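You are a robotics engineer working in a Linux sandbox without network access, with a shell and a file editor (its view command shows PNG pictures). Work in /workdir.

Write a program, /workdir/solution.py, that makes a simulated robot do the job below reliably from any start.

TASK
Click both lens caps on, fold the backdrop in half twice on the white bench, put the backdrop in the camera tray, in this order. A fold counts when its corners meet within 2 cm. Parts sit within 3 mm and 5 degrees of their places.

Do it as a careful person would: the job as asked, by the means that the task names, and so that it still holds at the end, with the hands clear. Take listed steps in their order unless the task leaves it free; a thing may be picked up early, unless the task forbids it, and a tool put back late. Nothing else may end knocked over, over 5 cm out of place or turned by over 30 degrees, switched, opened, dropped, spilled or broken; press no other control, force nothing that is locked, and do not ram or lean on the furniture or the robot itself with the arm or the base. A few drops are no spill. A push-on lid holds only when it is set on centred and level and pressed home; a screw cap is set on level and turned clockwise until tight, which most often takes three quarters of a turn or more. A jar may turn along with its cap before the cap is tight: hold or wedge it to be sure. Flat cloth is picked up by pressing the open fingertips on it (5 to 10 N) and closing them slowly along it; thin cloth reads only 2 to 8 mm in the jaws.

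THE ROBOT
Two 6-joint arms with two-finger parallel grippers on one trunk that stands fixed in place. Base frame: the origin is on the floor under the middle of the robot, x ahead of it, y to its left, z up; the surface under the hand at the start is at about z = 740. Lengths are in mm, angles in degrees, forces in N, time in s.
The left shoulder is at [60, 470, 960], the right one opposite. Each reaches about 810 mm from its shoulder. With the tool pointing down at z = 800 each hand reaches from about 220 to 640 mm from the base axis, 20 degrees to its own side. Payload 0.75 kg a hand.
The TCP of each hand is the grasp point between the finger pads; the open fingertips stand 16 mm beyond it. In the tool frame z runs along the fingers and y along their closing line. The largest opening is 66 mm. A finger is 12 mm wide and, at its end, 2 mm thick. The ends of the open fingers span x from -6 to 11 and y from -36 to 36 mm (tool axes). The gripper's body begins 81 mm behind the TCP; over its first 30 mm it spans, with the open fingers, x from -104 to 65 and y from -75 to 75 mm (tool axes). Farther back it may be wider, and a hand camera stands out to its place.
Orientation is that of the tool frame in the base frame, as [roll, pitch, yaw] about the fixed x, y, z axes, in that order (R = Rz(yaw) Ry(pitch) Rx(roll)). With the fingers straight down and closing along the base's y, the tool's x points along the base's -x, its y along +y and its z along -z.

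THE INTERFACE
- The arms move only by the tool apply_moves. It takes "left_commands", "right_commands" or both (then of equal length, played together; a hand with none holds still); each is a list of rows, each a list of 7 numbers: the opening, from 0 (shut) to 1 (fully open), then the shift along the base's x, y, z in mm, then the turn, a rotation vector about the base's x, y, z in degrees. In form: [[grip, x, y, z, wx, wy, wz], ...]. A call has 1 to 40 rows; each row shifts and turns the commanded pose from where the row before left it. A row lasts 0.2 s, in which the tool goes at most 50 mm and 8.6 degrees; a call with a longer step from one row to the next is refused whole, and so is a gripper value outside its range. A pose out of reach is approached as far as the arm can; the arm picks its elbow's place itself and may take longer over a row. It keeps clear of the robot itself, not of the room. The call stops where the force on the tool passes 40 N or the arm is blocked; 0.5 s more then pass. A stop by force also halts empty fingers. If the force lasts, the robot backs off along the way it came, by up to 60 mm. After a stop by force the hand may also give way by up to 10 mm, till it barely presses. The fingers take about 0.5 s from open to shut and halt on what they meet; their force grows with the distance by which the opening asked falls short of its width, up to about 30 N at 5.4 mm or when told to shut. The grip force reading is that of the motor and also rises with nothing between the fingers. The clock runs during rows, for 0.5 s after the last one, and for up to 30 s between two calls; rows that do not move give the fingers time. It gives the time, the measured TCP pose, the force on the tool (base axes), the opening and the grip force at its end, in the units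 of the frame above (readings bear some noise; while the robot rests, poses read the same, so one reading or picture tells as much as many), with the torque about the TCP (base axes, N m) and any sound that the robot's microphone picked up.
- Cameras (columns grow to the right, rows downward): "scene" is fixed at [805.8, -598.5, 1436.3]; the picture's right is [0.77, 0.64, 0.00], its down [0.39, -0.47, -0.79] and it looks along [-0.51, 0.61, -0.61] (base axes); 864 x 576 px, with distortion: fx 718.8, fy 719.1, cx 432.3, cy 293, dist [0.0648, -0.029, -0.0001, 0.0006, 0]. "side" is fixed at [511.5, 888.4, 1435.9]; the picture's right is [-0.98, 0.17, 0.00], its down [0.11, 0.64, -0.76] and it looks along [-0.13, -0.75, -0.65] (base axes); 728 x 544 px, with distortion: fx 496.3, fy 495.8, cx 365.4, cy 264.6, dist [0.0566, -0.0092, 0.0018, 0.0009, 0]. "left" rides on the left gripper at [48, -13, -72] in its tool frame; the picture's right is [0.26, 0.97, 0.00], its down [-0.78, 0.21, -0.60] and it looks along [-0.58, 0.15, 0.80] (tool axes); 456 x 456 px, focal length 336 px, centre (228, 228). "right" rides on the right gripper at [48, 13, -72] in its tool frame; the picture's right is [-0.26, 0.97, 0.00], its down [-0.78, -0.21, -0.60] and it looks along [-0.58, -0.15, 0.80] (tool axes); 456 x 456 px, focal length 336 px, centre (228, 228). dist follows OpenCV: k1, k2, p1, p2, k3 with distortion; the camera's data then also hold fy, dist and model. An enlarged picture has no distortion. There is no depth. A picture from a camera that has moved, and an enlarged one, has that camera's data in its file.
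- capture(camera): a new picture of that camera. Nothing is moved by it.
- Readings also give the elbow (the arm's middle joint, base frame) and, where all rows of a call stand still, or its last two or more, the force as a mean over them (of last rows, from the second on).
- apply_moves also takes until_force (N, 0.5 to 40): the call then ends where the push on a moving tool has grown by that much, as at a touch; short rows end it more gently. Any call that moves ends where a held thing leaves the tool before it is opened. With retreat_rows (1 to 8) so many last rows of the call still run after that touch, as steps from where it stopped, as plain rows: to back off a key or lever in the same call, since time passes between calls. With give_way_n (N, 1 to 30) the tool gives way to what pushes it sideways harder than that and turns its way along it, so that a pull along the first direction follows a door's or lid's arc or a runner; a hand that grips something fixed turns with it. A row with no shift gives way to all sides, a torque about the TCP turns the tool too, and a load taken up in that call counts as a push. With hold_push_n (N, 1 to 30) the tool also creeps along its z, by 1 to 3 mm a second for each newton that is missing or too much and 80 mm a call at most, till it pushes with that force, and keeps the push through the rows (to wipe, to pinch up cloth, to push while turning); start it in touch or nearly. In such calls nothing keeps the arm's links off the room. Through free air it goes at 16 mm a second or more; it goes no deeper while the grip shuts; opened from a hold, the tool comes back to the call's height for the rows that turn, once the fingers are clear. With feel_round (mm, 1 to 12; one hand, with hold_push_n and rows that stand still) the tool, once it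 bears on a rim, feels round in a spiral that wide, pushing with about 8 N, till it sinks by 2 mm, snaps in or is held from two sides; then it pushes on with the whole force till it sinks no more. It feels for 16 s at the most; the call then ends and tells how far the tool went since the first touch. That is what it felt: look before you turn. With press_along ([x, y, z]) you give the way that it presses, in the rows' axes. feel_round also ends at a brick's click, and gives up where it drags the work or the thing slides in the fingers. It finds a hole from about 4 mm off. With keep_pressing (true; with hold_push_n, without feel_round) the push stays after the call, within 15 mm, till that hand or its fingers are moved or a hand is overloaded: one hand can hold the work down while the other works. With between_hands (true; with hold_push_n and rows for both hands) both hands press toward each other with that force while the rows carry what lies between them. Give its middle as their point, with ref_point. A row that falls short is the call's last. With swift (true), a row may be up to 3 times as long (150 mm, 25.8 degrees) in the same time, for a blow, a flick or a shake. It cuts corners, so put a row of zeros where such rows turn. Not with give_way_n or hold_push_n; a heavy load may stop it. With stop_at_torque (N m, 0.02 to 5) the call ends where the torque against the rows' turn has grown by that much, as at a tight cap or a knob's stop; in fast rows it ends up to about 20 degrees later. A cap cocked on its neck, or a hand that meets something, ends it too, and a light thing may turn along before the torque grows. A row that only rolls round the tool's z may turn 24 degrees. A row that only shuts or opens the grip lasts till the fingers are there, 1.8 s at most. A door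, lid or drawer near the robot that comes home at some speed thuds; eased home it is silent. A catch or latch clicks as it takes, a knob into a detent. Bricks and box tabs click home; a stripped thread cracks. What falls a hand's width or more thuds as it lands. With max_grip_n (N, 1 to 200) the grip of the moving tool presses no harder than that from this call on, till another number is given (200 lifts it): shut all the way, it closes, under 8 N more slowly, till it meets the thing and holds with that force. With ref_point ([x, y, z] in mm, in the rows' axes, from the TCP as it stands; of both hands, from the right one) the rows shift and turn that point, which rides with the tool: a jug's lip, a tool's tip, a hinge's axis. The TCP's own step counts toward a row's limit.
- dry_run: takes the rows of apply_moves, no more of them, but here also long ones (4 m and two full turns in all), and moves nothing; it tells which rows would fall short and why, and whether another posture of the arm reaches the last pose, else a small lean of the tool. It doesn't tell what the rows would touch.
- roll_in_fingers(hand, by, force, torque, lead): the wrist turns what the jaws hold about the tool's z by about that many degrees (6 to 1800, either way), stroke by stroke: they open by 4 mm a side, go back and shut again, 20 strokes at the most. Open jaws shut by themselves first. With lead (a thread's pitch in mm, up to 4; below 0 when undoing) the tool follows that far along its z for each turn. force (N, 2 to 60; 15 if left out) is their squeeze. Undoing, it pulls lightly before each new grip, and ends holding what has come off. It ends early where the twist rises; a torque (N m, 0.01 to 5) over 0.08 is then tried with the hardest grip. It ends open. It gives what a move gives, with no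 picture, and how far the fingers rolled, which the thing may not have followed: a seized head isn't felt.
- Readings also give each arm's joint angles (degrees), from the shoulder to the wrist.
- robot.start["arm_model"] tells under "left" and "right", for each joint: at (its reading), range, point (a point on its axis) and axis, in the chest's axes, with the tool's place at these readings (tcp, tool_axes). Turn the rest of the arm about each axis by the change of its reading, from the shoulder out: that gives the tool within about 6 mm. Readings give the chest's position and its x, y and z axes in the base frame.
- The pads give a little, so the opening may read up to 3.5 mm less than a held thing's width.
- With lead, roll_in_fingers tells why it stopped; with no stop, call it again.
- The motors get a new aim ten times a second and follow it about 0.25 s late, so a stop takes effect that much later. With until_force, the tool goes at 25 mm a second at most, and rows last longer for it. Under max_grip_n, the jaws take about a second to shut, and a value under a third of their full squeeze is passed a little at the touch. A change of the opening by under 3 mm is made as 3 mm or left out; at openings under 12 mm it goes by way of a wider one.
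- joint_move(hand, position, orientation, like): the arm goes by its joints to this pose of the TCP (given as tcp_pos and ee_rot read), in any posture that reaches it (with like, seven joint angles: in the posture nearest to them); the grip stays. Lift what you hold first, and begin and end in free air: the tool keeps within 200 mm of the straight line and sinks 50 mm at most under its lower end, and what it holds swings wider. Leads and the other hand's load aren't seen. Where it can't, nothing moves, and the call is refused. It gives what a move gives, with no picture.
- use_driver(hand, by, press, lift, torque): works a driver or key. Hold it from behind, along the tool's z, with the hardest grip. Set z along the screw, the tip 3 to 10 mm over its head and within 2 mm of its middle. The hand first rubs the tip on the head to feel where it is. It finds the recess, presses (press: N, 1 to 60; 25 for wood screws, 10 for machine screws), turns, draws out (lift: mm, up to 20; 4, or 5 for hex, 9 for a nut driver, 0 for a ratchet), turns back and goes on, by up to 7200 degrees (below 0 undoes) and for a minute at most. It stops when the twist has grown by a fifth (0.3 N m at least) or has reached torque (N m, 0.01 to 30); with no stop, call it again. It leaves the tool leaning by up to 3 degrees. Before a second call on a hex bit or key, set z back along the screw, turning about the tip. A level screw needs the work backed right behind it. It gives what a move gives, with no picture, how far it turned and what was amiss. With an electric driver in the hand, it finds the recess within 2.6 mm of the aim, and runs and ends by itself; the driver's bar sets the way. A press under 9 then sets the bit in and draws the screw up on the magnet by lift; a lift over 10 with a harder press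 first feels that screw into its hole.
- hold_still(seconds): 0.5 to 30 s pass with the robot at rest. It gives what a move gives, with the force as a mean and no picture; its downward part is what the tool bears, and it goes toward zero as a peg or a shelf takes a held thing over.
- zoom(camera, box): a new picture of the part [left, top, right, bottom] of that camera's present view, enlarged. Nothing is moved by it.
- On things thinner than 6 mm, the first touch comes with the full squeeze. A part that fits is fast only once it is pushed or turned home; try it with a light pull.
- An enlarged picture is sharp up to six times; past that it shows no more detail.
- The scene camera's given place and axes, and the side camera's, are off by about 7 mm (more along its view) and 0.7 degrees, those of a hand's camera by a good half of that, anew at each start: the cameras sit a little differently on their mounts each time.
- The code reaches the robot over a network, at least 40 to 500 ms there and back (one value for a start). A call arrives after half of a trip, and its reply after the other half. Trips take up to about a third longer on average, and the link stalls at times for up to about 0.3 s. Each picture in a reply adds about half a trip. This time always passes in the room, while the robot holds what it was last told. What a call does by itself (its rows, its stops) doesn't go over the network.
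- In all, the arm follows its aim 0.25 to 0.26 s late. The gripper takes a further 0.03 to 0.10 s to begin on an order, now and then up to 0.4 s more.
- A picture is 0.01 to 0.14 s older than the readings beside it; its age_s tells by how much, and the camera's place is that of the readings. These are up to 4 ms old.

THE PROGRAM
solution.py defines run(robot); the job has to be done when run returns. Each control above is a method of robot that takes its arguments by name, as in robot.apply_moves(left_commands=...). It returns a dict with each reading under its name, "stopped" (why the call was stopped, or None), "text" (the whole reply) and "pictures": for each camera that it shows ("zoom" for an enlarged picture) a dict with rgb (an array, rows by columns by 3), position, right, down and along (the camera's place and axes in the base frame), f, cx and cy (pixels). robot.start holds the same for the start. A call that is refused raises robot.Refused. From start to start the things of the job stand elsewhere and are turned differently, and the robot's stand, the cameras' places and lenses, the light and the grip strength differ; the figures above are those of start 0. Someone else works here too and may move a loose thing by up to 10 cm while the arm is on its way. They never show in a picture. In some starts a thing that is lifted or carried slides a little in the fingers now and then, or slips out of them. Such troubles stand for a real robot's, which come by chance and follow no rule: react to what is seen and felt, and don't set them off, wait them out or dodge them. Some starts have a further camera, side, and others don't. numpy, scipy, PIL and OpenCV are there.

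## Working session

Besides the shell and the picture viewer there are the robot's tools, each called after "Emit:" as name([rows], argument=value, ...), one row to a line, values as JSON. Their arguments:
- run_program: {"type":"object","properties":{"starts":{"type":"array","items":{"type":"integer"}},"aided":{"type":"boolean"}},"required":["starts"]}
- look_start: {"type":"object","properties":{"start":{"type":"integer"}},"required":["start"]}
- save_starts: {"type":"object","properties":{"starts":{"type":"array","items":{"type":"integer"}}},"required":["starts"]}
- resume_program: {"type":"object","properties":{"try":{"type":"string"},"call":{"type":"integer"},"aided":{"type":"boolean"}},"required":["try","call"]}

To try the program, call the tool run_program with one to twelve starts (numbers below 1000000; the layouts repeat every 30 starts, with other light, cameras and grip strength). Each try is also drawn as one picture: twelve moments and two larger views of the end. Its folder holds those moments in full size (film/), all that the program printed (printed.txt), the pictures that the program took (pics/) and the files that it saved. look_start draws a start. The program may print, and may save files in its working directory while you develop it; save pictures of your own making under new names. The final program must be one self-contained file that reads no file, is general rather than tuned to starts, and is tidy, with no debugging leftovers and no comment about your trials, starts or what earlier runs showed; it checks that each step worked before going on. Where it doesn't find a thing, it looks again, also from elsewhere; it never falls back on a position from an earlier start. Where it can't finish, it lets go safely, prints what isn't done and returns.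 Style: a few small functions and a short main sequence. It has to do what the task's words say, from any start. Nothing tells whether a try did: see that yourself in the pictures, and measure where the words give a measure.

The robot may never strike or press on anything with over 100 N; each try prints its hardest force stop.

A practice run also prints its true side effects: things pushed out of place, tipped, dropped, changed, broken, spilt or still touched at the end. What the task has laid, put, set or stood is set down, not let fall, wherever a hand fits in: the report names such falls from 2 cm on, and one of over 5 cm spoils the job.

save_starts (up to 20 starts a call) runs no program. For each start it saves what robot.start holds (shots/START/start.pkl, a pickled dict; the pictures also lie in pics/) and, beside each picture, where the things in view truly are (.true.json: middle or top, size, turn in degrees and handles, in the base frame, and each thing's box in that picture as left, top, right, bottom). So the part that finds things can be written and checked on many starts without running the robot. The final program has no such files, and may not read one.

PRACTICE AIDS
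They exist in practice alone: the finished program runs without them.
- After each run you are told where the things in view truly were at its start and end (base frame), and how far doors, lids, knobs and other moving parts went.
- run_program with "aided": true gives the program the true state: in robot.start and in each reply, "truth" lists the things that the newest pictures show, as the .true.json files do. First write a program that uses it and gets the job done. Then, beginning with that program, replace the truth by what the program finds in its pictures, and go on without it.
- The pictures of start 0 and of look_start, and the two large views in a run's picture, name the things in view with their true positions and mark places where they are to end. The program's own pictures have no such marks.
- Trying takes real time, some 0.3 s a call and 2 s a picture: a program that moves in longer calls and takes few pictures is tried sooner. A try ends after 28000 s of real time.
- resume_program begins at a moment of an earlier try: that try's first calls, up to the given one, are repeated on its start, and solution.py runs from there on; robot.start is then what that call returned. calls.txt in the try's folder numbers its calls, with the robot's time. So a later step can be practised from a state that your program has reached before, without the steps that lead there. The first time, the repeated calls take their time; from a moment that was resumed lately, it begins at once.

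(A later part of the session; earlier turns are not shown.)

View /workdir/m.png

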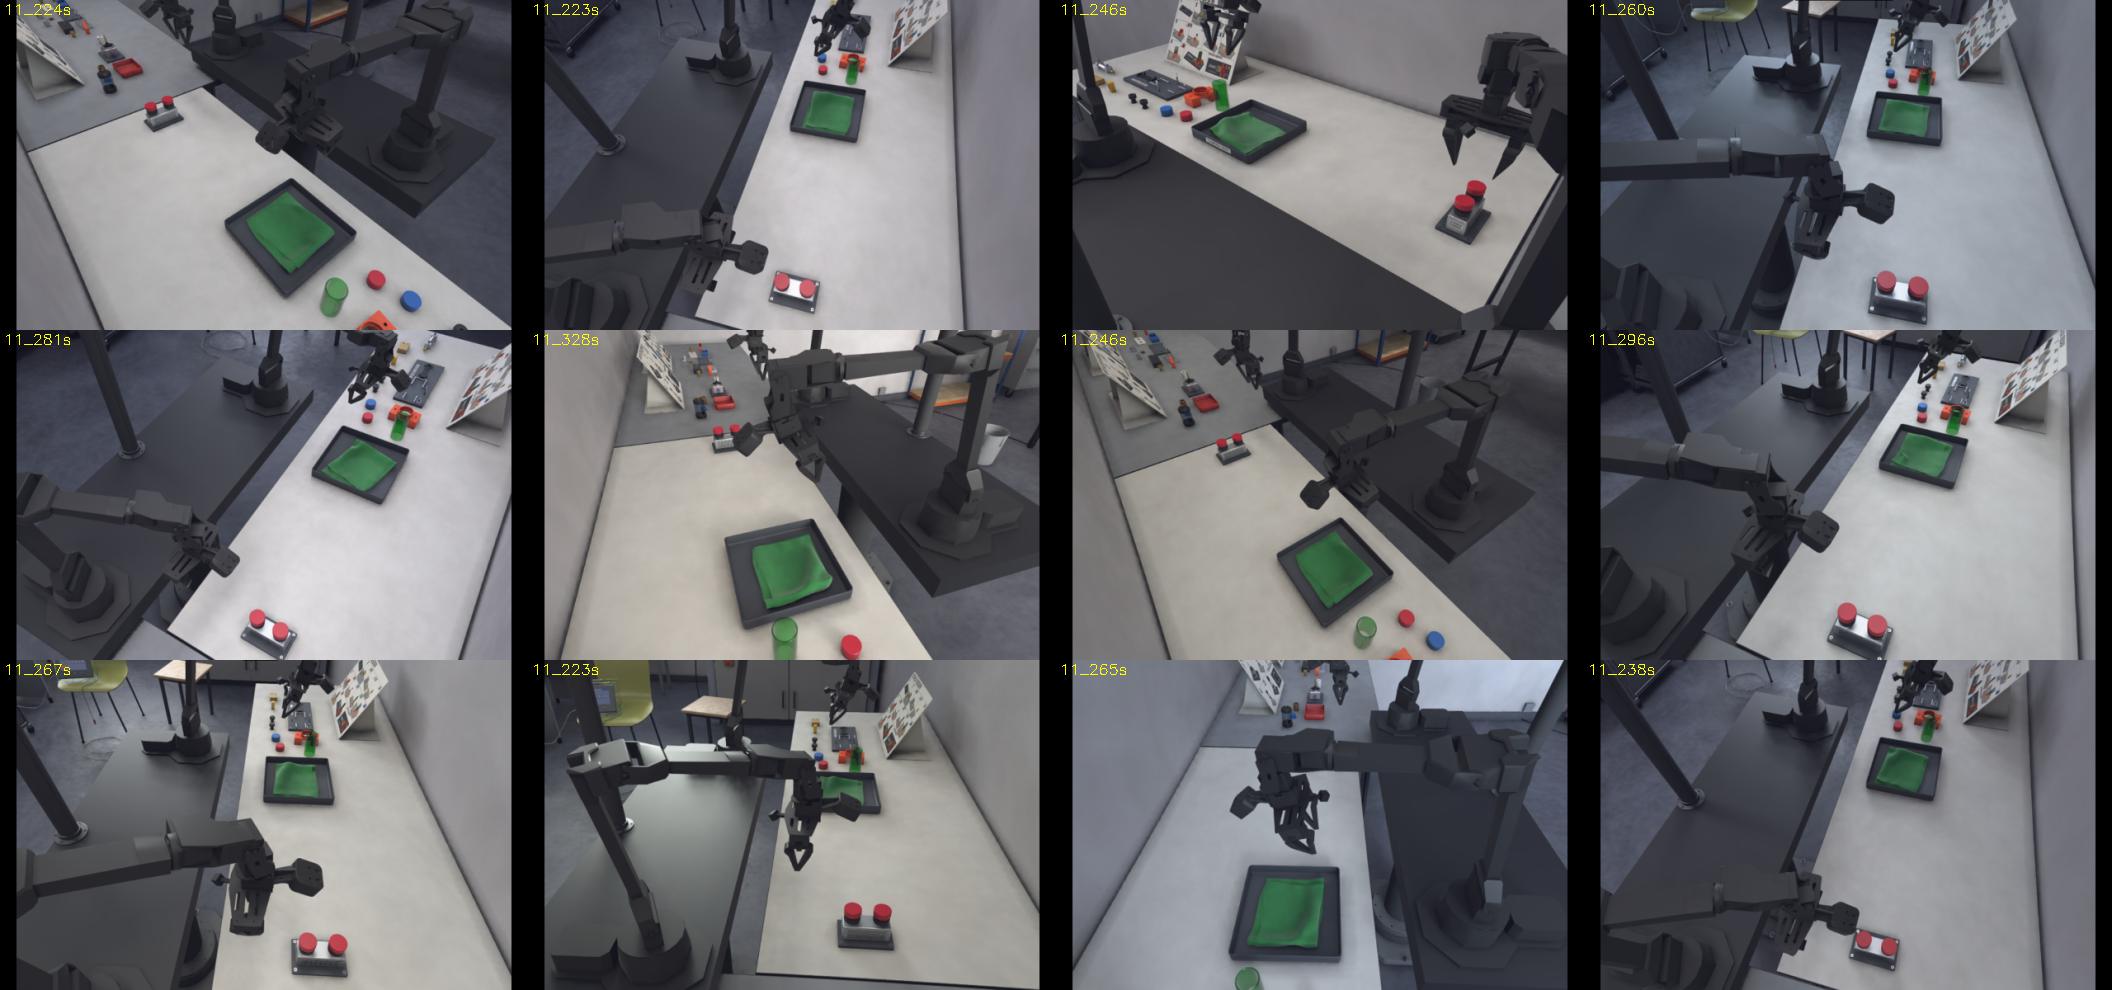

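```bash
cd /workdir && cp runs/087*/solution.py solution.py && cat solution.py && sed -n 150,162p runs/098_start178/calls.txt | cut -c1-100
```

```text
import numpy as np
def run(robot):
    for t in robot.capture(camera="scene").get("truth", []):
        if t["name"] == "backdrop":
            c = np.array(t["own_corners"])
            print("SPREAD", np.linalg.norm(c[:, None] - c, axis=2).max().round(1))
150 173.2 s zoom
151 173.3 s zoom
152 173.4 s zoom
153 173.5 s zoom
154 173.6 s zoom
155 175.0 s apply_moves
156 177.4 s apply_moves
157 180.4 s joint_move
158 182.5 s apply_moves
159 182.5 s zoom
160 184.5 s apply_moves
161 184.6 s zoom
162 185.4 s apply_moves
```

Emit:
resume_program(try="098_start178", call=157, aided=true)

```text
start 178: the program ran to its end; ended at 180 s after 1 calls; force stops 0; side effects: none; picture: runs/099_start178/film.png
truly, at the start (base frame, mm): lens cap middle [503.0, -205.0, 747.0], turned -91.0 degrees; lens cap middle [356.0, -198.0, 747.0], turned -123.0 degrees; backdrop middle [495.0, 29.0, 751.0], its own corners [[350.0, 154.0, 741.0], [403.0, -125.0, 741.0], [639.0, -96.0, 741.0], [592.0, 188.0, 741.0]], 53% lying open; white bench top [595.0, 470.0, 740.0], turned -90.0 degrees; backdrop tray top [465.0, 405.0, 744.0], turned -90.0 degrees; camera tray middle [465.0, 405.0, 757.0], turned -90.0 degrees
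truly, at the end (base frame, mm): lens cap middle [461.0, -290.0, 821.0], turned -12.0 degrees; lens cap middle [529.0, -290.0, 821.0], turned -124.0 degrees; backdrop middle [502.0, -71.0, 746.0], its own corners [[560.0, -176.0, 745.0], [563.0, -171.0, 741.0], [564.0, -178.0, 743.0], [568.0, -172.0, 744.0]], 28% lying open; white bench top [595.0, 470.0, 740.0], turned -90.0 degrees; backdrop tray top [465.0, 405.0, 744.0], turned -90.0 degrees; camera tray middle [465.0, 405.0, 757.0], turned -90.0 degrees; filter bowl middle [575.0, -630.0, 790.0], turned -90.0 degrees
SPREAD 9.0
```

Emit:
resume_program(try="098_start179", call=158, aided=true)

```text
start 179: the program ran to its end; ended at 180 s after 1 calls; force stops 0; side effects: none; picture: runs/100_start179/film.png
truly, at the start (base frame, mm): lens cap middle [498.0, -178.0, 747.0], turned -109.0 degrees; lens cap middle [300.0, -213.0, 747.0], turned -57.0 degrees; backdrop middle [495.0, 29.0, 751.0], its own corners [[350.0, 154.0, 741.0], [403.0, -125.0, 741.0], [639.0, -96.0, 741.0], [592.0, 188.0, 741.0]], 53% lying open; white bench top [595.0, 470.0, 740.0], turned -90.0 degrees; backdrop tray top [465.0, 405.0, 744.0], turned -90.0 degrees; camera tray middle [465.0, 405.0, 757.0], turned -90.0 degrees
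truly, at the end (base frame, mm): lens cap middle [461.0, -290.0, 821.0], turned -58.0 degrees; lens cap middle [529.0, -290.0, 821.0], turned -57.0 degrees; backdrop middle [500.0, -69.0, 745.0], its own corners [[551.0, -177.0, 745.0], [553.0, -175.0, 741.0], [554.0, -181.0, 743.0], [559.0, -173.0, 744.0]], 28% lying open; white bench top [595.0, 470.0, 740.0], turned -90.0 degrees; backdrop tray top [465.0, 405.0, 744.0], turned -90.0 degrees; camera tray middle [465.0, 405.0, 757.0], turned -90.0 degrees; filter bowl middle [575.0, -630.0, 790.0], turned -90.0 degrees
SPREAD 9.5
```

Emit:
resume_program(try="098_start180", call=157, aided=true)

```text
start 180: the program ran to its end; ended at 198 s after 1 calls; force stops 0; side effects: none; picture: runs/101_start180/film.png
truly, at the start (base frame, mm): lens cap middle [328.0, -154.0, 747.0], turned -96.0 degrees; lens cap middle [311.0, -340.0, 747.0], turned -103.0 degrees; backdrop middle [495.0, 29.0, 751.0], its own corners [[350.0, 154.0, 741.0], [403.0, -125.0, 741.0], [639.0, -96.0, 741.0], [592.0, 188.0, 741.0]], 53% lying open; white bench top [595.0, 470.0, 740.0], turned -90.0 degrees; backdrop tray top [465.0, 405.0, 744.0], turned -90.0 degrees; camera tray middle [465.0, 405.0, 757.0], turned -90.0 degrees
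truly, at the end (base frame, mm): lens cap middle [529.0, -290.0, 821.0], turned -97.0 degrees; lens cap middle [461.0, -290.0, 821.0], turned -100.0 degrees; backdrop middle [494.0, -68.0, 747.0], its own corners [[552.0, -176.0, 744.0], [562.0, -165.0, 742.0], [559.0, -172.0, 743.0], [566.0, -165.0, 743.0]], 26% lying open; white bench top [595.0, 470.0, 740.0], turned -90.0 degrees; backdrop tray top [465.0, 405.0, 744.0], turned -90.0 degrees; camera tray middle [465.0, 405.0, 757.0], turned -90.0 degrees; filter bowl middle [575.0, -630.0, 790.0], turned -90.0 degrees
SPREAD 17.8
```

Emit:
resume_program(try="098_start181", call=168, aided=true)

```text
start 181: the program ran to its end; ended at 212 s after 1 calls; force stops 0; side effects: none; picture: runs/102_start181/film.png
truly, at the start (base frame, mm): lens cap middle [291.0, -140.0, 747.0], turned -85.0 degrees; lens cap middle [406.0, -206.0, 747.0], turned -119.0 degrees; backdrop middle [495.0, 29.0, 751.0], its own corners [[350.0, 154.0, 741.0], [403.0, -125.0, 741.0], [639.0, -96.0, 741.0], [592.0, 188.0, 741.0]], 53% lying open; white bench top [595.0, 470.0, 740.0], turned -90.0 degrees; backdrop tray top [465.0, 405.0, 744.0], turned -90.0 degrees; camera tray middle [465.0, 405.0, 757.0], turned -90.0 degrees
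truly, at the end (base frame, mm): lens cap middle [529.0, -290.0, 821.0], turned -84.0 degrees; lens cap middle [461.0, -290.0, 821.0], turned -124.0 degrees; backdrop middle [501.0, -73.0, 745.0], its own corners [[553.0, -180.0, 745.0], [562.0, -173.0, 743.0], [557.0, -181.0, 744.0], [559.0, -177.0, 745.0]], 27% lying open; white bench top [595.0, 470.0, 740.0], turned -90.0 degrees; backdrop tray top [465.0, 405.0, 744.0], turned -90.0 degrees; camera tray middle [465.0, 405.0, 757.0], turned -90.0 degrees; filter bowl middle [575.0, -630.0, 790.0], turned -90.0 degrees
SPREAD 11.6
```

Emit:
resume_program(try="098_start182", call=158, aided=true)

```text
start 182: the program ran to its end; ended at 226 s after 1 calls; force stops 0; side effects: none; picture: runs/103_start182/film.png
truly, at the start (base frame, mm): lens cap middle [368.0, -241.0, 747.0], turned -97.0 degrees; lens cap middle [296.0, -319.0, 747.0], turned -55.0 degrees; backdrop middle [495.0, 29.0, 751.0], its own corners [[350.0, 154.0, 741.0], [403.0, -125.0, 741.0], [639.0, -96.0, 741.0], [592.0, 188.0, 741.0]], 53% lying open; white bench top [595.0, 470.0, 740.0], turned -90.0 degrees; backdrop tray top [465.0, 405.0, 744.0], turned -90.0 degrees; camera tray middle [465.0, 405.0, 757.0], turned -90.0 degrees
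truly, at the end (base frame, mm): lens cap middle [461.0, -290.0, 821.0], turned -100.0 degrees; lens cap middle [529.0, -290.0, 821.0], turned -55.0 degrees; backdrop middle [500.0, -77.0, 746.0], its own corners [[548.0, -188.0, 745.0], [553.0, -180.0, 741.0], [553.0, -187.0, 743.0], [556.0, -182.0, 744.0]], 27% lying open; white bench top [595.0, 470.0, 740.0], turned -90.0 degrees; backdrop tray top [465.0, 405.0, 744.0], turned -90.0 degrees; camera tray middle [465.0, 405.0, 757.0], turned -90.0 degrees; filter bowl middle [575.0, -630.0, 790.0], turned -90.0 degrees
SPREAD 10.2
```

Emit:
resume_program(try="098_start183", call=198, aided=true)

```text
start 183: the program ran to its end; ended at 269 s after 1 calls; force stops 0; side effects: none; picture: runs/104_start183/film.png
truly, at the start (base frame, mm): lens cap middle [406.0, -155.0, 747.0], turned -75.0 degrees; lens cap middle [300.0, -248.0, 747.0], turned -113.0 degrees; backdrop middle [495.0, 29.0, 751.0], its own corners [[350.0, 154.0, 741.0], [403.0, -125.0, 741.0], [639.0, -96.0, 741.0], [592.0, 188.0, 741.0]], 53% lying open; white bench top [595.0, 470.0, 740.0], turned -90.0 degrees; backdrop tray top [465.0, 405.0, 744.0], turned -90.0 degrees
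truly, at the end (base frame, mm): lens cap middle [529.0, -290.0, 821.0], turned -147.0 degrees; lens cap middle [461.0, -290.0, 821.0], turned -113.0 degrees; backdrop middle [502.0, -81.0, 746.0], its own corners [[551.0, -192.0, 743.0], [560.0, -180.0, 741.0], [561.0, -186.0, 743.0], [565.0, -183.0, 743.0]], 27% lying open; white bench top [595.0, 470.0, 740.0], turned -90.0 degrees; backdrop tray top [465.0, 405.0, 744.0], turned -90.0 degrees; camera tray middle [465.0, 405.0, 757.0], turned -90.0 degrees; filter bowl middle [575.0, -630.0, 790.0], turned -90.0 degrees
SPREAD 16.6
```

Emit:
resume_program(try="098_start184", call=158, aided=true)

```text
start 184: the program ran to its end; ended at 195 s after 1 calls; force stops 0; side effects: none; picture: runs/105_start184/film.png
truly, at the start (base frame, mm): lens cap middle [350.0, -252.0, 747.0], turned -69.0 degrees; lens cap middle [290.0, -349.0, 747.0], turned -94.0 degrees; backdrop middle [495.0, 29.0, 751.0], its own corners [[350.0, 154.0, 741.0], [403.0, -125.0, 741.0], [639.0, -96.0, 741.0], [592.0, 188.0, 741.0]], 53% lying open; white bench top [595.0, 470.0, 740.0], turned -90.0 degrees; backdrop tray top [465.0, 405.0, 744.0], turned -90.0 degrees; camera tray middle [465.0, 405.0, 757.0], turned -90.0 degrees
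truly, at the end (base frame, mm): lens cap middle [461.0, -290.0, 821.0], turned -76.0 degrees; lens cap middle [529.0, -290.0, 821.0], turned -94.0 degrees; backdrop middle [499.0, -70.0, 745.0], its own corners [[553.0, -179.0, 746.0], [562.0, -168.0, 742.0], [559.0, -176.0, 743.0], [562.0, -173.0, 744.0]], 28% lying open; white bench top [595.0, 470.0, 740.0], turned -90.0 degrees; backdrop tray top [465.0, 405.0, 744.0], turned -90.0 degrees; camera tray middle [465.0, 405.0, 757.0], turned -90.0 degrees; filter bowl middle [575.0, -630.0, 790.0], turned -90.0 degrees
SPREAD 14.8
```

Emit:
resume_program(try="098_start185", call=169, aided=true)

```text
start 185: the program ran to its end; ended at 236 s after 1 calls; force stops 0; side effects: none; picture: runs/106_start185/film.png
truly, at the start (base frame, mm): lens cap middle [324.0, -154.0, 747.0], turned -76.0 degrees; lens cap middle [325.0, -229.0, 747.0], turned -124.0 degrees; backdrop middle [495.0, 29.0, 751.0], its own corners [[350.0, 154.0, 741.0], [403.0, -125.0, 741.0], [639.0, -96.0, 741.0], [592.0, 188.0, 741.0]], 53% lying open; white bench top [595.0, 470.0, 740.0], turned -90.0 degrees; backdrop tray top [465.0, 405.0, 744.0], turned -90.0 degrees; camera tray middle [465.0, 405.0, 757.0], turned -90.0 degrees
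truly, at the end (base frame, mm): lens cap middle [529.0, -290.0, 821.0], turned -78.0 degrees; lens cap middle [461.0, -290.0, 821.0], turned -124.0 degrees; backdrop middle [505.0, -77.0, 746.0], its own corners [[556.0, -183.0, 745.0], [564.0, -178.0, 741.0], [564.0, -184.0, 743.0], [564.0, -180.0, 745.0]], 27% lying open; white bench top [595.0, 470.0, 740.0], turned -90.0 degrees; backdrop tray top [465.0, 405.0, 744.0], turned -90.0 degrees; camera tray middle [465.0, 405.0, 757.0], turned -90.0 degrees; filter bowl middle [575.0, -630.0, 790.0], turned -90.0 degrees
SPREAD 10.2
```

Emit:
resume_program(try="098_start186", call=171, aided=true)

```text
start 186: the program ran to its end; ended at 214 s after 1 calls; force stops 0; side effects: none; picture: runs/107_start186/film.png
truly, at the start (base frame, mm): lens cap middle [403.0, -166.0, 747.0], turned -87.0 degrees; lens cap middle [341.0, -209.0, 747.0], turned -88.0 degrees; backdrop middle [495.0, 29.0, 751.0], its own corners [[350.0, 154.0, 741.0], [403.0, -125.0, 741.0], [639.0, -96.0, 741.0], [592.0, 188.0, 741.0]], 53% lying open; white bench top [595.0, 470.0, 740.0], turned -90.0 degrees; backdrop tray top [465.0, 405.0, 744.0], turned -90.0 degrees; camera tray middle [465.0, 405.0, 757.0], turned -90.0 degrees
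truly, at the end (base frame, mm): lens cap middle [529.0, -290.0, 821.0], turned -145.0 degrees; lens cap middle [461.0, -290.0, 821.0], turned -87.0 degrees; backdrop middle [504.0, -71.0, 747.0], its own corners [[551.0, -182.0, 742.0], [567.0, -170.0, 742.0], [567.0, -176.0, 743.0], [567.0, -170.0, 745.0]], 26% lying open; white bench top [595.0, 470.0, 740.0], turned -90.0 degrees; backdrop tray top [465.0, 405.0, 744.0], turned -90.0 degrees; camera tray middle [465.0, 405.0, 757.0], turned -90.0 degrees; filter bowl middle [575.0, -630.0, 790.0], turned -90.0 degrees
SPREAD 20.2
```

Emit:
resume_program(try="098_start187", call=158, aided=true)

```text
start 187: the program ran to its end; ended at 179 s after 1 calls; force stops 0; side effects: none; picture: runs/108_start187/film.png
truly, at the start (base frame, mm): lens cap middle [380.0, -228.0, 747.0], turned -55.0 degrees; lens cap middle [288.0, -302.0, 747.0], turned -90.0 degrees; backdrop middle [495.0, 29.0, 751.0], its own corners [[350.0, 154.0, 741.0], [403.0, -125.0, 741.0], [639.0, -96.0, 741.0], [592.0, 188.0, 741.0]], 53% lying open; white bench top [595.0, 470.0, 740.0], turned -90.0 degrees; backdrop tray top [465.0, 405.0, 744.0], turned -90.0 degrees; camera tray middle [465.0, 405.0, 757.0], turned -90.0 degrees
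truly, at the end (base frame, mm): lens cap middle [461.0, -290.0, 821.0], turned -55.0 degrees; lens cap middle [529.0, -290.0, 821.0], turned -81.0 degrees; backdrop middle [501.0, -75.0, 746.0], its own corners [[557.0, -184.0, 744.0], [557.0, -177.0, 741.0], [558.0, -182.0, 743.0], [564.0, -177.0, 743.0]], 27% lying open; white bench top [595.0, 470.0, 740.0], turned -90.0 degrees; backdrop tray top [465.0, 405.0, 744.0], turned -90.0 degrees; camera tray middle [465.0, 405.0, 757.0], turned -90.0 degrees
SPREAD 9.9
```

Emit:
resume_program(try="098_start188", call=157, aided=true)

```text
start 188: the program ran to its end; ended at 210 s after 1 calls; force stops 0; side effects: none; picture: runs/109_start188/film.png
truly, at the start (base frame, mm): lens cap middle [495.0, -158.0, 747.0], turned -106.0 degrees; lens cap middle [343.0, -307.0, 747.0], turned -81.0 degrees; backdrop middle [495.0, 29.0, 751.0], its own corners [[350.0, 154.0, 741.0], [403.0, -125.0, 741.0], [639.0, -96.0, 741.0], [592.0, 188.0, 741.0]], 53% lying open; white bench top [595.0, 470.0, 740.0], turned -90.0 degrees; backdrop tray top [465.0, 405.0, 744.0], turned -90.0 degrees
truly, at the end (base frame, mm): lens cap middle [529.0, -290.0, 821.0], turned -67.0 degrees; lens cap middle [461.0, -290.0, 821.0], turned -81.0 degrees; backdrop middle [494.0, -67.0, 746.0], its own corners [[550.0, -171.0, 746.0], [552.0, -169.0, 742.0], [557.0, -174.0, 744.0], [559.0, -167.0, 745.0]], 27% lying open; white bench top [595.0, 470.0, 740.0], turned -90.0 degrees; backdrop tray top [465.0, 405.0, 744.0], turned -90.0 degrees; camera tray middle [465.0, 405.0, 757.0], turned -90.0 degrees; filter bowl middle [575.0, -630.0, 790.0], turned -90.0 degrees
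SPREAD 9.9
```

Emit:
resume_program(try="098_start189", call=157, aided=true)

```text
start 189: the program ran to its end; ended at 191 s after 1 calls; force stops 0; side effects: none; picture: runs/110_start189/film.png
truly, at the start (base frame, mm): lens cap middle [403.0, -171.0, 747.0], turned -74.0 degrees; lens cap middle [357.0, -245.0, 747.0], turned -126.0 degrees; backdrop middle [495.0, 29.0, 751.0], its own corners [[350.0, 154.0, 741.0], [403.0, -125.0, 741.0], [639.0, -96.0, 741.0], [592.0, 188.0, 741.0]], 53% lying open; white bench top [595.0, 470.0, 740.0], turned -90.0 degrees; backdrop tray top [465.0, 405.0, 744.0], turned -90.0 degrees
truly, at the end (base frame, mm): lens cap middle [529.0, -290.0, 821.0], turned -124.0 degrees; lens cap middle [461.0, -290.0, 821.0], turned -125.0 degrees; backdrop middle [494.0, -67.0, 746.0], its own corners [[548.0, -177.0, 745.0], [556.0, -168.0, 742.0], [553.0, -175.0, 743.0], [557.0, -169.0, 744.0]], 27% lying open; white bench top [595.0, 470.0, 740.0], turned -90.0 degrees; backdrop tray top [465.0, 405.0, 744.0], turned -90.0 degrees; camera tray middle [465.0, 405.0, 757.0], turned -90.0 degrees; filter bowl middle [575.0, -630.0, 790.0], turned -90.0 degrees
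SPREAD 12.4
```

```bash
cd /workdir && cp dev/sol_096.py solution.py && cmp solution.py runs/098_start178/solution.py && echo restored
```

```text
restored
```

```bash
cd /workdir; for k in 180 183 184 186; do echo == $k; cat runs/098_start$k/printed.txt; done; grep -n "^def \|^class " solution.py
```

```text
== 180
The lens caps are on, and the backdrop lies folded in the camera tray.
== 183
The lens caps are on, and the backdrop lies folded in the camera tray.
== 184
The lens caps are on, and the backdrop lies folded in the camera tray.
== 186
The lens caps are on, and the backdrop lies folded in the camera tray.
29:class Trouble(Exception):
35:def norm(v):
39:def unit(v):
43:def rot(degrees):
47:def rotvec(R):
51:def at(xy, z):
55:def bearing(v):
59:def heading(yaw):
63:def down(yaw=0.0, lean=0.0):
71:class View:
100:class Arm:
124:class Rig:
233:def green(view):
238:def hidden(view):
244:def contours(mask):
249:def area(points):
253:def in_reach(point):
257:def cloth_outline(views, z=CLOTH):
268:def outer_corners(outline):
275:def find_corner(view, guess, radius=50.0, edge=22.0):
303:def finger_pixels(views):
308:def fingertips(view, fingers):
330:def adjust(sights, tips, marks):
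349:def match_marks(rig, views, tips, corners):
362:def calibrate(rig):
394:def red(view):
399:def blue(view):
404:def fit_round(view, pixels, radius, height, top, play):
424:def find_caps(view, top=BENCH + CAP_HEIGHT, play=2.0):
430:def find_lenses(view, play=2.0):
435:def nearest(points, guess, within):
439:def cap_grip(rig, hand, cap, low, tall):
456:def close_up(rig, hand, point, radius):
460:def lower(rig, goals, heights, speed=30.0):
466:def rise(rig, hands, z, speed=100.0):
470:def release(rig, hand, opening):
477:def search(rig, find, count):
490:def locate_lenses(rig):
503:def pick_cap(rig, hand, lenses):
529:def holds_cap(rig, hand):
533:def slide_on(rig, hand, lens, R):
552:def press_cap(rig, hand, lens, taken):
563:def cap_lenses(rig):
599:def tilted(yaw, tilt, roll=90):
604:def outline_near(view, point, radius):
612:def find_edge(view, guess):
622:def cloth_corners(rig):
634:def sides(corners):
638:def touch(rig, goals, opening, depth):
645:def holds_cloth(rig, hand):
649:def draw_apart(rig, corners, pair):
661:def smooth(rig):
673:def pinch_middle(rig, corners, depth):
693:def fold_first(rig):
706:def stroke(rig, end, way, legs=(44,)):
717:def watch(rig, corner):
722:def lower_corner(rig, guess):
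735:def follow_corner(rig, under, axes):
742:def overhang(rig, under, axes):
752:def steer(rig, axes, gap):
762:def match_corners(rig, under, axes):
778:def fold_second(rig):
798:def packet_corners(rig):
809:def is_packet(corners):
814:def fold_backdrop(rig):
832:def find_tray(view, fingers):
842:def locate_tray(rig):
853:def scoop(rig):
877:def draw_into(rig, tray, aside):
890:def stow(rig):
907:def let_go(rig):
916:def run(robot):
```

```bash
cd /workdir && sed -n 470,925p solution.py
```

```text
def release(rig, hand, opening):
    """Open the fingers, draw them out along their length and lift them."""
    rig.grip([hand], opening, rows=3)
    p, R = rig.pose(hand)
    rig.move({hand: [Pose(p - 45 * R[:, 2] + height * UP, R) for height in (0, 80)]}, 80)


def search(rig, find, count):
    """Look over the bench with the hand cameras, from one place after another, till so many things are found."""
    found = []
    for x, y, yaw in ((330, 250, 0), (330, 130, 0), (430, 300, 0), (380, 170, 50), (400, 350, -50)):
        rig.move({h: Pose(np.array([x, SIGN[h] * y, BENCH + 240]), down(SIGN[h] * yaw, -10)) for h in HANDS},
                 speed=200, opening=OPENING)
        for hand in HANDS[::-1]:
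            found += [p for p in find(rig.view(hand)) if nearest(found, p, 30) is None]
            if len(found) >= count:
                return found
    return found


def locate_lenses(rig):
    """The hand that is to cap the lenses, and their places as that hand sees them, the nearer one first."""
    lenses = sorted(search(rig, find_lenses, 2), key=lambda p: p[0])
    if len(lenses) != 2:
        raise Trouble("the two lenses were not found")
    hand = min(HANDS, key=lambda h: norm(rig.arms[h].shoulder - lenses[0]))
    for i, lens in enumerate(lenses):
        rig.move({hand: Pose(lens + 35 * UP, down())})
        seen = nearest(find_lenses(close_up(rig, hand, lens, 35)), lens, 20)
        lenses[i] = lens if seen is None else seen
    return hand, lenses


def pick_cap(rig, hand, lenses):
    """Take a loose cap from the bench; the pose in which it was taken, or None if the hand came up empty."""
    def loose(view):
        return [p for p in find_caps(view) if nearest(lenses, p, 450) is not None
                and nearest(lenses, view.onto(view.project(p), GLASS), 25) is None]

    caps = search(rig, loose, 1)
    if not caps:
        raise Trouble("no loose lens cap was found")
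    cap = min(caps, key=lambda p: norm(p - lenses[0]))
    rig.move({hand: rig.leaned(hand, cap + [-10, 0, 150], down())})
    view = rig.view(hand)
    others = [view.onto(c[::4], BENCH + 8) for c in contours(green(view) | red(view))]
    cap = nearest(loose(view), cap, 120)
    if cap is None:
        return None
    R = down(*cap_grip(rig, hand, cap, [p for points in others for p in points if norm(p - cap) > 35], lenses))
    rig.move({hand: [Pose(at(cap, GLASS + 40), R), Pose(at(cap, BENCH + 35), R)]}, speed=100)
    cap = nearest(find_caps(close_up(rig, hand, cap, 40)), cap, 15)
    if cap is not None:
        lower(rig, {hand: Pose(at(cap, BENCH + 3), R)}, (20, 12, 0), speed=20)
        rig.grip([hand], 0, rows=4)
    rise(rig, [hand], GLASS + 50)
    return Pose(at(cap, BENCH + 3), R) if cap is not None and holds_cap(rig, hand) else None


def holds_cap(rig, hand):
    return abs(rig.arms[hand].width - 2 * CAP_RADIUS) < 4


def slide_on(rig, hand, lens, R):
    """Lower the held cap over a lens; true once it is centred and has passed the rim."""
    rig.move({hand: Pose(lens + 60 * UP, R)}, speed=100)
    lower(rig, {hand: Pose(lens, R)}, (32,))
    tips = rig.pose(hand).p
    top = nearest(find_caps(close_up(rig, hand, tips + 10 * UP, 35), tips[2] + 10, 5.0), tips, 15)
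    if top is None:
        return False
    goal = lens + CAP_HEIGHT * UP - (top - tips)
    for _ in range(6):      # the same way down gives the same lag, so each pass takes up what the last one missed
        rig.move({hand: [Pose(goal + height * UP, R) for height in (44, 4)]}, 45, onward=True)
        p = rig.pose(hand).p
        if norm((p - goal)[:2]) < 2:
            rig.shift({hand: (goal[2] - 9 - p[2]) * UP}, 30)
            miss = rig.pose(hand).p - goal
            return norm(miss[:2]) < 3 and miss[2] < -5
    return False


def press_cap(rig, hand, lens, taken):
    """Set the held cap on a lens, level as it was taken, and press it home; true if it clicked."""
    R = rot((90 - bearing(taken.R[:, 1])) * UP) @ taken.R
    for _ in range(4):
        if holds_cap(rig, hand) and slide_on(rig, hand, lens, R):
            plumb = rig.arms[hand].tcp.R @ rig.pose(hand).R.T @ -UP
            rig.play({hand: [np.zeros(7)] * 8}, hold_push_n=22, feel_round=2, press_along=plumb.tolist())
            return "snap" in rig.reply["text"]
    return False


def cap_lenses(rig):
    hand, lenses = locate_lenses(rig)
    for lens in lenses:
        for _ in range(4):
            place = pick_cap(rig, hand, lenses)
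            clicked = place is not None and press_cap(rig, hand, lens, place)
            if not clicked and holds_cap(rig, hand):
                rise(rig, [hand], GLASS + 50)
                rig.move({hand: [Pose(at(place.p, GLASS + 45), place.R), Pose(place.p + 20 * UP, place.R)]}, speed=100)
                lower(rig, {hand: place}, (10, -2), speed=20)
            rig.grip([hand], 56, rows=2)
            rise(rig, [hand], GLASS + 50, speed=60)
            if clicked and nearest(find_caps(close_up(rig, hand, lens, 40), GLASS + 2, 4.0), lens, 4) is not None:
                break
        else:
            raise Trouble("a lens cap would not click on")


# ---------------------------------------------------------------- backdrop

WIDTH, DEPTH = 400.0, 338.0                 # the backdrop drawn taut
PACKET = np.array([192.0, 165.0] * 2)       # its sides when folded twice
WORK = np.array([455.0, 25.0, CLOTH])       # the part of the bench that both hands reach
DIAGONALS = np.array([[-1, 1, 0], [-1, -1, 0], [1, -1, 0], [1, 1, 0]])
FLAT = WORK + DIAGONALS * [DEPTH / 2, WIDTH / 2, 0]
SLANT = -6.0                                # of the first fold, so that the left hand reaches its far end
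# Laying the hanging cloth down: ahead of the place of release, height, speed, tilts of the hands.
LAY = ((90, 190, 80, (15, 0)), (205, 175, 80, (40, 35)), (190, 155, 40, (45, 32)),
       (120, 125, 80, (50, 30)), (25, 45, 80, (55, 30)), (0, 25, 80, (55, 30)))
# Turning the strip's left half over like a page: share of the way, ahead, height, roll, tilt, yaw.
PAGE = ((0.12, 40, 62, 45, 62, 0), (0.30, 110, 89, 80, 71, 0), (0.50, 150, 98, 110, 75, -5),
        (0.73, 130, 86, 140, 75, -16), (0.89, 80, 60, 160, 68, -25), (0.955, 30, 40, 165, 60, -29))
# Steering the page's outer corner home: how far ahead and to the left of the lower corner it is to lie.
MATCH = ((22, 16, 0), (22, 16, 0), (5, 6, 0), (7, 8, 0), (7, 8, 0))


def tilted(yaw, tilt, roll=90):
    """Fingers tilted toward yaw and rolled about their length; at 90 one is above the other."""
    return rot(yaw * UP) @ rot([0, -tilt, 0]) @ down(roll)


def outline_near(view, point, radius):
    """The plainly seen points of the cloth's outline round a point."""
    covered = hidden(view)
    points = np.concatenate([view.onto(c[~covered[c[:, 1], c[:, 0]]], point[2]) for c in contours(green(view))]
                            + [np.zeros((0, 3))])
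    return points[norm(points - point) < radius]


def find_edge(view, guess):
    """The point of the cloth's edge that is level with a guess; None unless plainly seen."""
    points = outline_near(view, guess.p, 40) - guess.p
    along = np.cross(UP, guess.out)
    if len(points) < 15:
        return None
    slope, offset = np.polyfit(points @ along, points @ guess.out, 1)
    return Corner(guess.p + offset * guess.out, unit(guess.out - slope * along))


def cloth_corners(rig):
    """The cloth's corners, anticlockwise from the near left one."""
    for back, aside in ((120, 185), (60, 280), (150, 90)):
        rig.move({h: Pose(WORK + [-back, SIGN[h] * aside, 230], down(0, -12)) for h in HANDS}, 200, OPENING)
        views = {camera: rig.view(camera) for camera in CAMERAS}
        outline = cloth_outline(views.values())
        if outline is not None:
            return [find_corner(views[hand], corner, 25, 30) or corner
                    for corner, hand in zip(outer_corners(outline), ("left", "right", "right", "left"))]
    raise Trouble("the backdrop was not found")


def sides(corners):
    return np.array([norm(a.p - b.p) for a, b in zip(corners, corners[1:] + corners[:1])])


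def touch(rig, goals, opening, depth):
    """Set the fingertips down at the goals, softly, and lean on them by depth."""
    rig.move({h: Pose(g.p + 25 * UP, g.R) for h, g in goals.items()}, 80, opening)
    for height, speed in ((18, 30), (9, 30), (-depth, 18)):
        rig.move({h: Pose(g.p + height * UP, g.R) for h, g in goals.items()}, speed, onward=True)


def holds_cloth(rig, hand):
    return rig.arms[hand].opening == 0 and rig.arms[hand].width > 1.0


def draw_apart(rig, corners, pair):
    """Press on two opposite corners with the shut fingertips and draw them apart till the cloth is taut."""
    pair = dict(zip(HANDS, pair))
    starts = {h: rig.leaned(h, corners[i].p - 32 * corners[i].out, down()) for h, i in pair.items()}
    rig.move({h: Pose(g.p + 70 * UP, g.R) for h, g in starts.items()}, opening=0)
    touch(rig, starts, 0, 3)
    pull = unit(FLAT[pair["left"]] - FLAT[pair["right"]])
    ends = {h: FLAT[i] - 32 * unit(DIAGONALS[i]) + 15 * SIGN[h] * pull for h, i in pair.items()}
    rig.move({h: rig.leaned(h, at(p, rig.pose(h).p[2]), down()) for h, p in ends.items()}, 70, onward=True)
    rise(rig, HANDS, BENCH + 70)


def smooth(rig):
    """Draw the backdrop out flat; its corners."""
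    corners = cloth_corners(rig)
    for share in (0.945, 0.935, 0.92):
        for pair in ((0, 2), (3, 1)):
            draw_apart(rig, corners, pair)
            corners = cloth_corners(rig)
        if all(sides(corners) > share * np.array([WIDTH, DEPTH, WIDTH, DEPTH])):
            return corners
    raise Trouble("the backdrop could not be drawn flat")


def pinch_middle(rig, corners, depth):
    """Pinch the flat cloth up in the middle of both side edges; unless both hands get it at once, they let go."""
    def grips(height):
        return {h: Pose(e.p - 9 * e.out + height * UP, down(bearing(-e.out))) for h, e in edges.items()}

    c = [corner.p for corner in corners]
    edges = {h: Corner((near + far) / 2, SIGN[h] * unit(np.cross(UP, far - near)))
             for h, near, far in zip(HANDS, c[:2], c[:1:-1])}
    rig.move(grips(70), opening=OPENING)
    edges = {h: Corner((find_edge(rig.view(h), e) or e).p, e.out) for h, e in edges.items()}
    touch(rig, grips(0), 48, depth)
    if rig.grip(HANDS, 0, rows=6):
        rise(rig, HANDS, BENCH + 40, speed=60)
        if all(holds_cloth(rig, h) for h in HANDS):
            return True
    rig.grip(HANDS, 48, rows=4)
    rise(rig, HANDS, BENCH + 100, speed=60)
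    return False


def fold_first(rig):
    """Lift the flat cloth by its middle line and lay it down doubled; both hands keep hold of the crease."""
    if not any(pinch_middle(rig, smooth(rig), depth) for depth in (6, 7, 8, 9)):
        raise Trouble("the backdrop could not be pinched up")
    rise(rig, HANDS, BENCH + 190, 80)
    turn = rot(SLANT * UP)
    for ahead, height, speed, tilts in LAY:
        rig.move({h: rig.leaned(h, WORK + [-20, 6, height - 1] + turn @ [ahead, SIGN[h] * (WIDTH / 2 - 6), 0],
                                turn @ rot([0, -tilt, 0]) @ down(-SIGN[h] * 90)) for h, tilt in zip(HANDS, tilts)}, speed)
        if not all(holds_cloth(rig, h) for h in HANDS):
            raise Trouble("the backdrop slipped during the first fold")


def stroke(rig, end, way, legs=(44,)):
    """Stroke the cloth out toward a corner with the right hand, to take out its wrinkles."""
    end = rig.leaned("right", at(end, BENCH + 3), down(100))
    start = Pose(end.p - sum(legs) * way, end.R)
    rig.move({"right": Pose(start.p + 80 * UP, start.R)}, opening=0)
    touch(rig, {"right": start}, 0, 3)
    for leg in legs:
        rig.shift({"right": leg * way}, 40)
    rise(rig, ["right"], BENCH + 80)


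def watch(rig, corner):
    """Put the right hand where its camera looks at the corner, clear of the cloth that is turned over."""
    rig.move({"right": rig.leaned("right", corner + [30, -105, 150], down(100, 5))}, opening=OPENING)


def lower_corner(rig, guess):
    """Where the strip's two right corners lie together; if they don't, they are unrolled inward and stroked out."""
    way = unit(at(guess.p - rig.pose("left").p, 0))
    for inset, legs in ((0, ()), (93, (-43, 50)), (15, (44,)), (15, (44,))):
        if legs:
            stroke(rig, guess.p - inset * guess.out, way, legs)
        watch(rig, guess.p)
        corner = find_corner(close_up(rig, "right", guess.p, 70), guess, 22)
        if corner is not None:
            return corner.p
    raise Trouble("the corners of the first fold do not meet")


def follow_corner(rig, under, axes):
    """Where a stroke has left the lower corner, which shows as a step in the cloth's right edge."""
    points = outline_near(close_up(rig, "right", under, 70), under, 21)
    picks = [points[np.argmax(points @ axes @ [slope, -1, 0])] for slope in (0.4, 0.1) if len(points)]
    return next((p for p in picks if norm(p - under) < 15), under + 5 * axes[:, 0])


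def overhang(rig, under, axes):
    """How far the outermost corner, the last step in the outline, lies ahead and to the left of the lower one."""
    middle = under + axes @ [20, 20, 0]
    ahead, left, _ = ((outline_near(close_up(rig, "right", middle, 70), middle, 65) - under) @ axes).T
    lanes = np.arange(-30, 70, 0.5)
    front = np.array([ahead[left < lane].max(initial=-50) for lane in lanes])
    step = np.flatnonzero(front[4:] - front[:-4] > 2.5).max(initial=0)
    return np.array([front[step + 4], lanes[step + 1], 0])


def steer(rig, axes, gap):
    """Move the held half's free corner by gap; it only follows backward and to the right, and swings as it does."""
    gap = np.minimum(gap, 0)
    if norm(gap) > 4:
        p, R = rig.pose("left")
        goal = {"left": Pose(at(p + axes @ (gap - [0, 0.65 * gap[0], 0]), BENCH + 34), R)}
        rig.move(goal, 40, onward=True)
        rig.settle(goal, within=3, tries=1)


def match_corners(rig, under, axes):
    """Steer the held half till its free corner lies on the one under it, as the right hand's camera sees them."""
    corner = overhang(rig, under, axes)
    if corner[0] < 10:
        raise Trouble("the free corner of the second fold was not seen")
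    stroke(rig, under + axes @ (corner + [-10, 25, 0]), axes[:, 0])
    watch(rig, under)
    p, R = rig.pose("left")
    rig.move({"left": Pose(at(p, BENCH + 34), R)}, 40, onward=True)
    under = follow_corner(rig, under, axes)
    for aim in MATCH:
        steer(rig, axes, aim - overhang(rig, under, axes))
    if norm(overhang(rig, under, axes)) > 20:
        raise Trouble("the corners of the second fold do not meet")


def fold_second(rig):
    """Let go with the right hand, and carry the left end of the crease over to where it was."""
    start, end = (at(rig.pose(h).p, CLOTH + 1) for h in HANDS)
    left = unit(start - end)
    ahead = np.cross(left, UP)
    axes = np.c_[ahead, left, UP]
    rig.grip(["right"], 30, rows=2)
    rise(rig, ["right"], BENCH + 140)
    under = lower_corner(rig, Corner(end + 138 * ahead + 4 * left, unit(ahead - left)))
    if norm(overhang(rig, under, axes)) > 20:
        print("The lowest corner lies tucked under, over 2 cm from the one above it; going on, as carrying may draw it out.")
    for share, out, height, roll, tilt, yaw in PAGE:
        p = at(start + share * (end - start) + out * ahead, BENCH + height)
        rig.move({"left": Pose(p, tilted(bearing(ahead) + yaw, tilt, -90 - roll))}, 100)
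        if not holds_cloth(rig, "left"):
            raise Trouble("the backdrop slipped during the second fold")
    match_corners(rig, under, axes)
    release(rig, "left", 18)


def packet_corners(rig):
    """The folded cloth's corners, and the right hand's view of it."""
    for ahead, aside, yaw in ((-5, -215, 70), (-120, -150, 20), (-60, -100, 70)):
        rig.move({"right": Pose(WORK + [ahead, aside, 240], down(yaw, -5))}, opening=OPENING)
        view = rig.view("right")
        outline = cloth_outline([view], BENCH + 5)
        if outline is not None:
            return outer_corners(outline), view
    raise Trouble("the folded backdrop was not found")


def is_packet(corners):
    """Whether an outline with these corners is a quarter of the backdrop, with no layer standing out."""
    return all(abs(sides(corners) - PACKET) < 25)


def fold_backdrop(rig):
    fold_first(rig)
    fold_second(rig)
    rig.swing("left", Pose(WORK + [-75, 125, 230], down(-30)), (0, 80, 0))
    if not is_packet(packet_corners(rig)[0]):
        raise Trouble("the folds came out uneven")


# ---------------------------------------------------------------- tray

TRAY, RIM = 260.0, BENCH + 35.0
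SKEW = 12.0                                 # of the scooping fingers from square to the crease
# Working the lower finger in under the packet: inward, along its crease, and up where the arm sags as it turns back.
SLICES = ((18, 10, 0), (20, 60, 0), (2, -6, 5), (16, -44, 0))
# Drawing the packet over the rim: the hand's way past the tray's middle, its height and tilt.
DRAW = ((-305, 62, 50), (-197, 70, 46), (-127, 68, 45), (-67, 62, 45), (-17, 50, 45), (28, 40, 38), (60, 29, 32))


def find_tray(view, fingers):
    """The middle of a dark square of the tray's size, and the direction of its left side."""
    dark = (view.rgb.max(axis=2) < 0.66) & ~ndimage.binary_dilation(fingers, iterations=4)
    for pixels in contours(ndimage.binary_opening(dark, iterations=3)):
        middle, size, yaw = cv2.minAreaRect(np.float32(view.onto(pixels, RIM)[:, :2]))
        if max(abs(np.array(size) - TRAY)) < 25:
            return Corner(at(middle, BENCH), heading((yaw + 45) % 90 + 45))
    return None


def locate_tray(rig):
    """The tray and the left hand's view of it."""
    for x, y, yaw in ((400, 405, 0), (420, 340, 30), (380, 500, -20), (380, 250, 0)):
        rig.move({"left": Pose(np.array([x, y, BENCH + 300]), down(yaw, -15))}, 200, OPENING)
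        view = rig.view("left")
        tray = find_tray(view, rig.fingers["left"])
        if tray is not None:
            return tray, view
    raise Trouble("the camera tray was not found")


def scoop(rig):
    """Take all the packet's layers by their crease; how far the hand is from the packet's middle along it."""
    for _ in range(3):
        corners, view = packet_corners(rig)
        along = unit(corners[0].p - corners[3].p)
        way = np.cross(UP, along)
        guess = Corner(corners[3].p + 65 * along, -way)
        R = tilted(bearing(way) + SKEW, 56)
        start = Pose(at((find_edge(view, guess) or guess).p - 12 * way + 14 * heading(bearing(way) + SKEW), BENCH + 20), R)
        rig.move({"right": Pose(WORK + [-125, -355, 250], down())})
        rig.move({"left": Pose(start.p + 70 * UP, R)}, opening=44)
        touch(rig, {"left": start}, 44, 2)
        ease = max(rig.pose("left").p[2] - start.p[2], 0)
        for i, (inward, aside, up) in enumerate(SLICES):
            rig.shift({"left": inward * way + aside * along + (up + ease * (i == 0)) * UP}, 40)
        if not rig.grip(["left"], 0, rows=6):
            rig.grip(["left"], 0, rows=4)
        if rig.arms["left"].width > 2.7:
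            return (rig.pose("left").p - corners[3].p) @ along - PACKET[1] / 2
        rig.grip(["left"], 44, rows=3)
        rig.move({"left": [Pose(start.p - 15 * way + height * UP, R) for height in (5, 150)]}, 60)
    raise Trouble("the folded backdrop could not be picked up")


def draw_into(rig, tray, aside):
    """Draw the held packet low over the bench and the rim, so that it trails flat, and let go."""
    yaw = bearing(-tray.out) + SKEW
    lane = tray.p + (aside - 5) * np.cross(UP, tray.out)
    for past, height, tilt in DRAW:
        rig.move({"left": Pose(lane + past * tray.out + height * UP, tilted(yaw, tilt))}, 60)
        if not holds_cloth(rig, "left"):
            raise Trouble("the backdrop slipped on the way to the tray")
    rig.grip(["left"], 50, rows=3)
    p = rig.pose("left").p + 8 * tray.out + 3 * UP
    rig.move({"left": [Pose(p, tilted(yaw, 25)), Pose(p, tilted(yaw - 10, 15)), Pose(p + 130 * UP, tilted(yaw - 15, 15))]}, 60, 56)


def stow(rig):
    tray, _ = locate_tray(rig)
    draw_into(rig, tray, scoop(rig))
    tray, view = locate_tray(rig)
    outline = cloth_outline([view], BENCH + 8)
    if outline is None or abs((outline - tray.p) @ rot(bearing(tray.out) * UP))[:, :2].max() > TRAY / 2:
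        raise Trouble("the backdrop does not lie inside the tray")
    if not is_packet(outer_corners(outline)):
        raise Trouble("the folds shifted on the way to the tray")


# ---------------------------------------------------------------- the job

STEPS = ((calibrate, "calibrating"), (cap_lenses, "capping the lenses"),
         (fold_backdrop, "folding the backdrop"), (stow, "putting the backdrop in the tray"))


def let_go(rig):
    """Lower whatever is held onto what lies below, open the fingers and lift the hands clear."""
    for hand in HANDS:
        if rig.arms[hand].opening == 0 and rig.arms[hand].width > 1.0:
            p, R = rig.pose(hand)
            rig.move({hand: Pose(at(p, BENCH + 5 + 30 * norm(R[:2, 2])), R)}, 25, until_force=12)
        release(rig, hand, 50)


def run(robot):
    rig = Rig(robot)
    for number, (step, _) in enumerate(STEPS):
        try:
            step(rig)
        except Exception as trouble:
            print(f"Stopped: {trouble}. Not done: {', '.join(name for _, name in STEPS[number:])}.")
            let_go(rig)
            return
    print("The lens caps are on, and the backdrop lies folded in the camera tray.")
```

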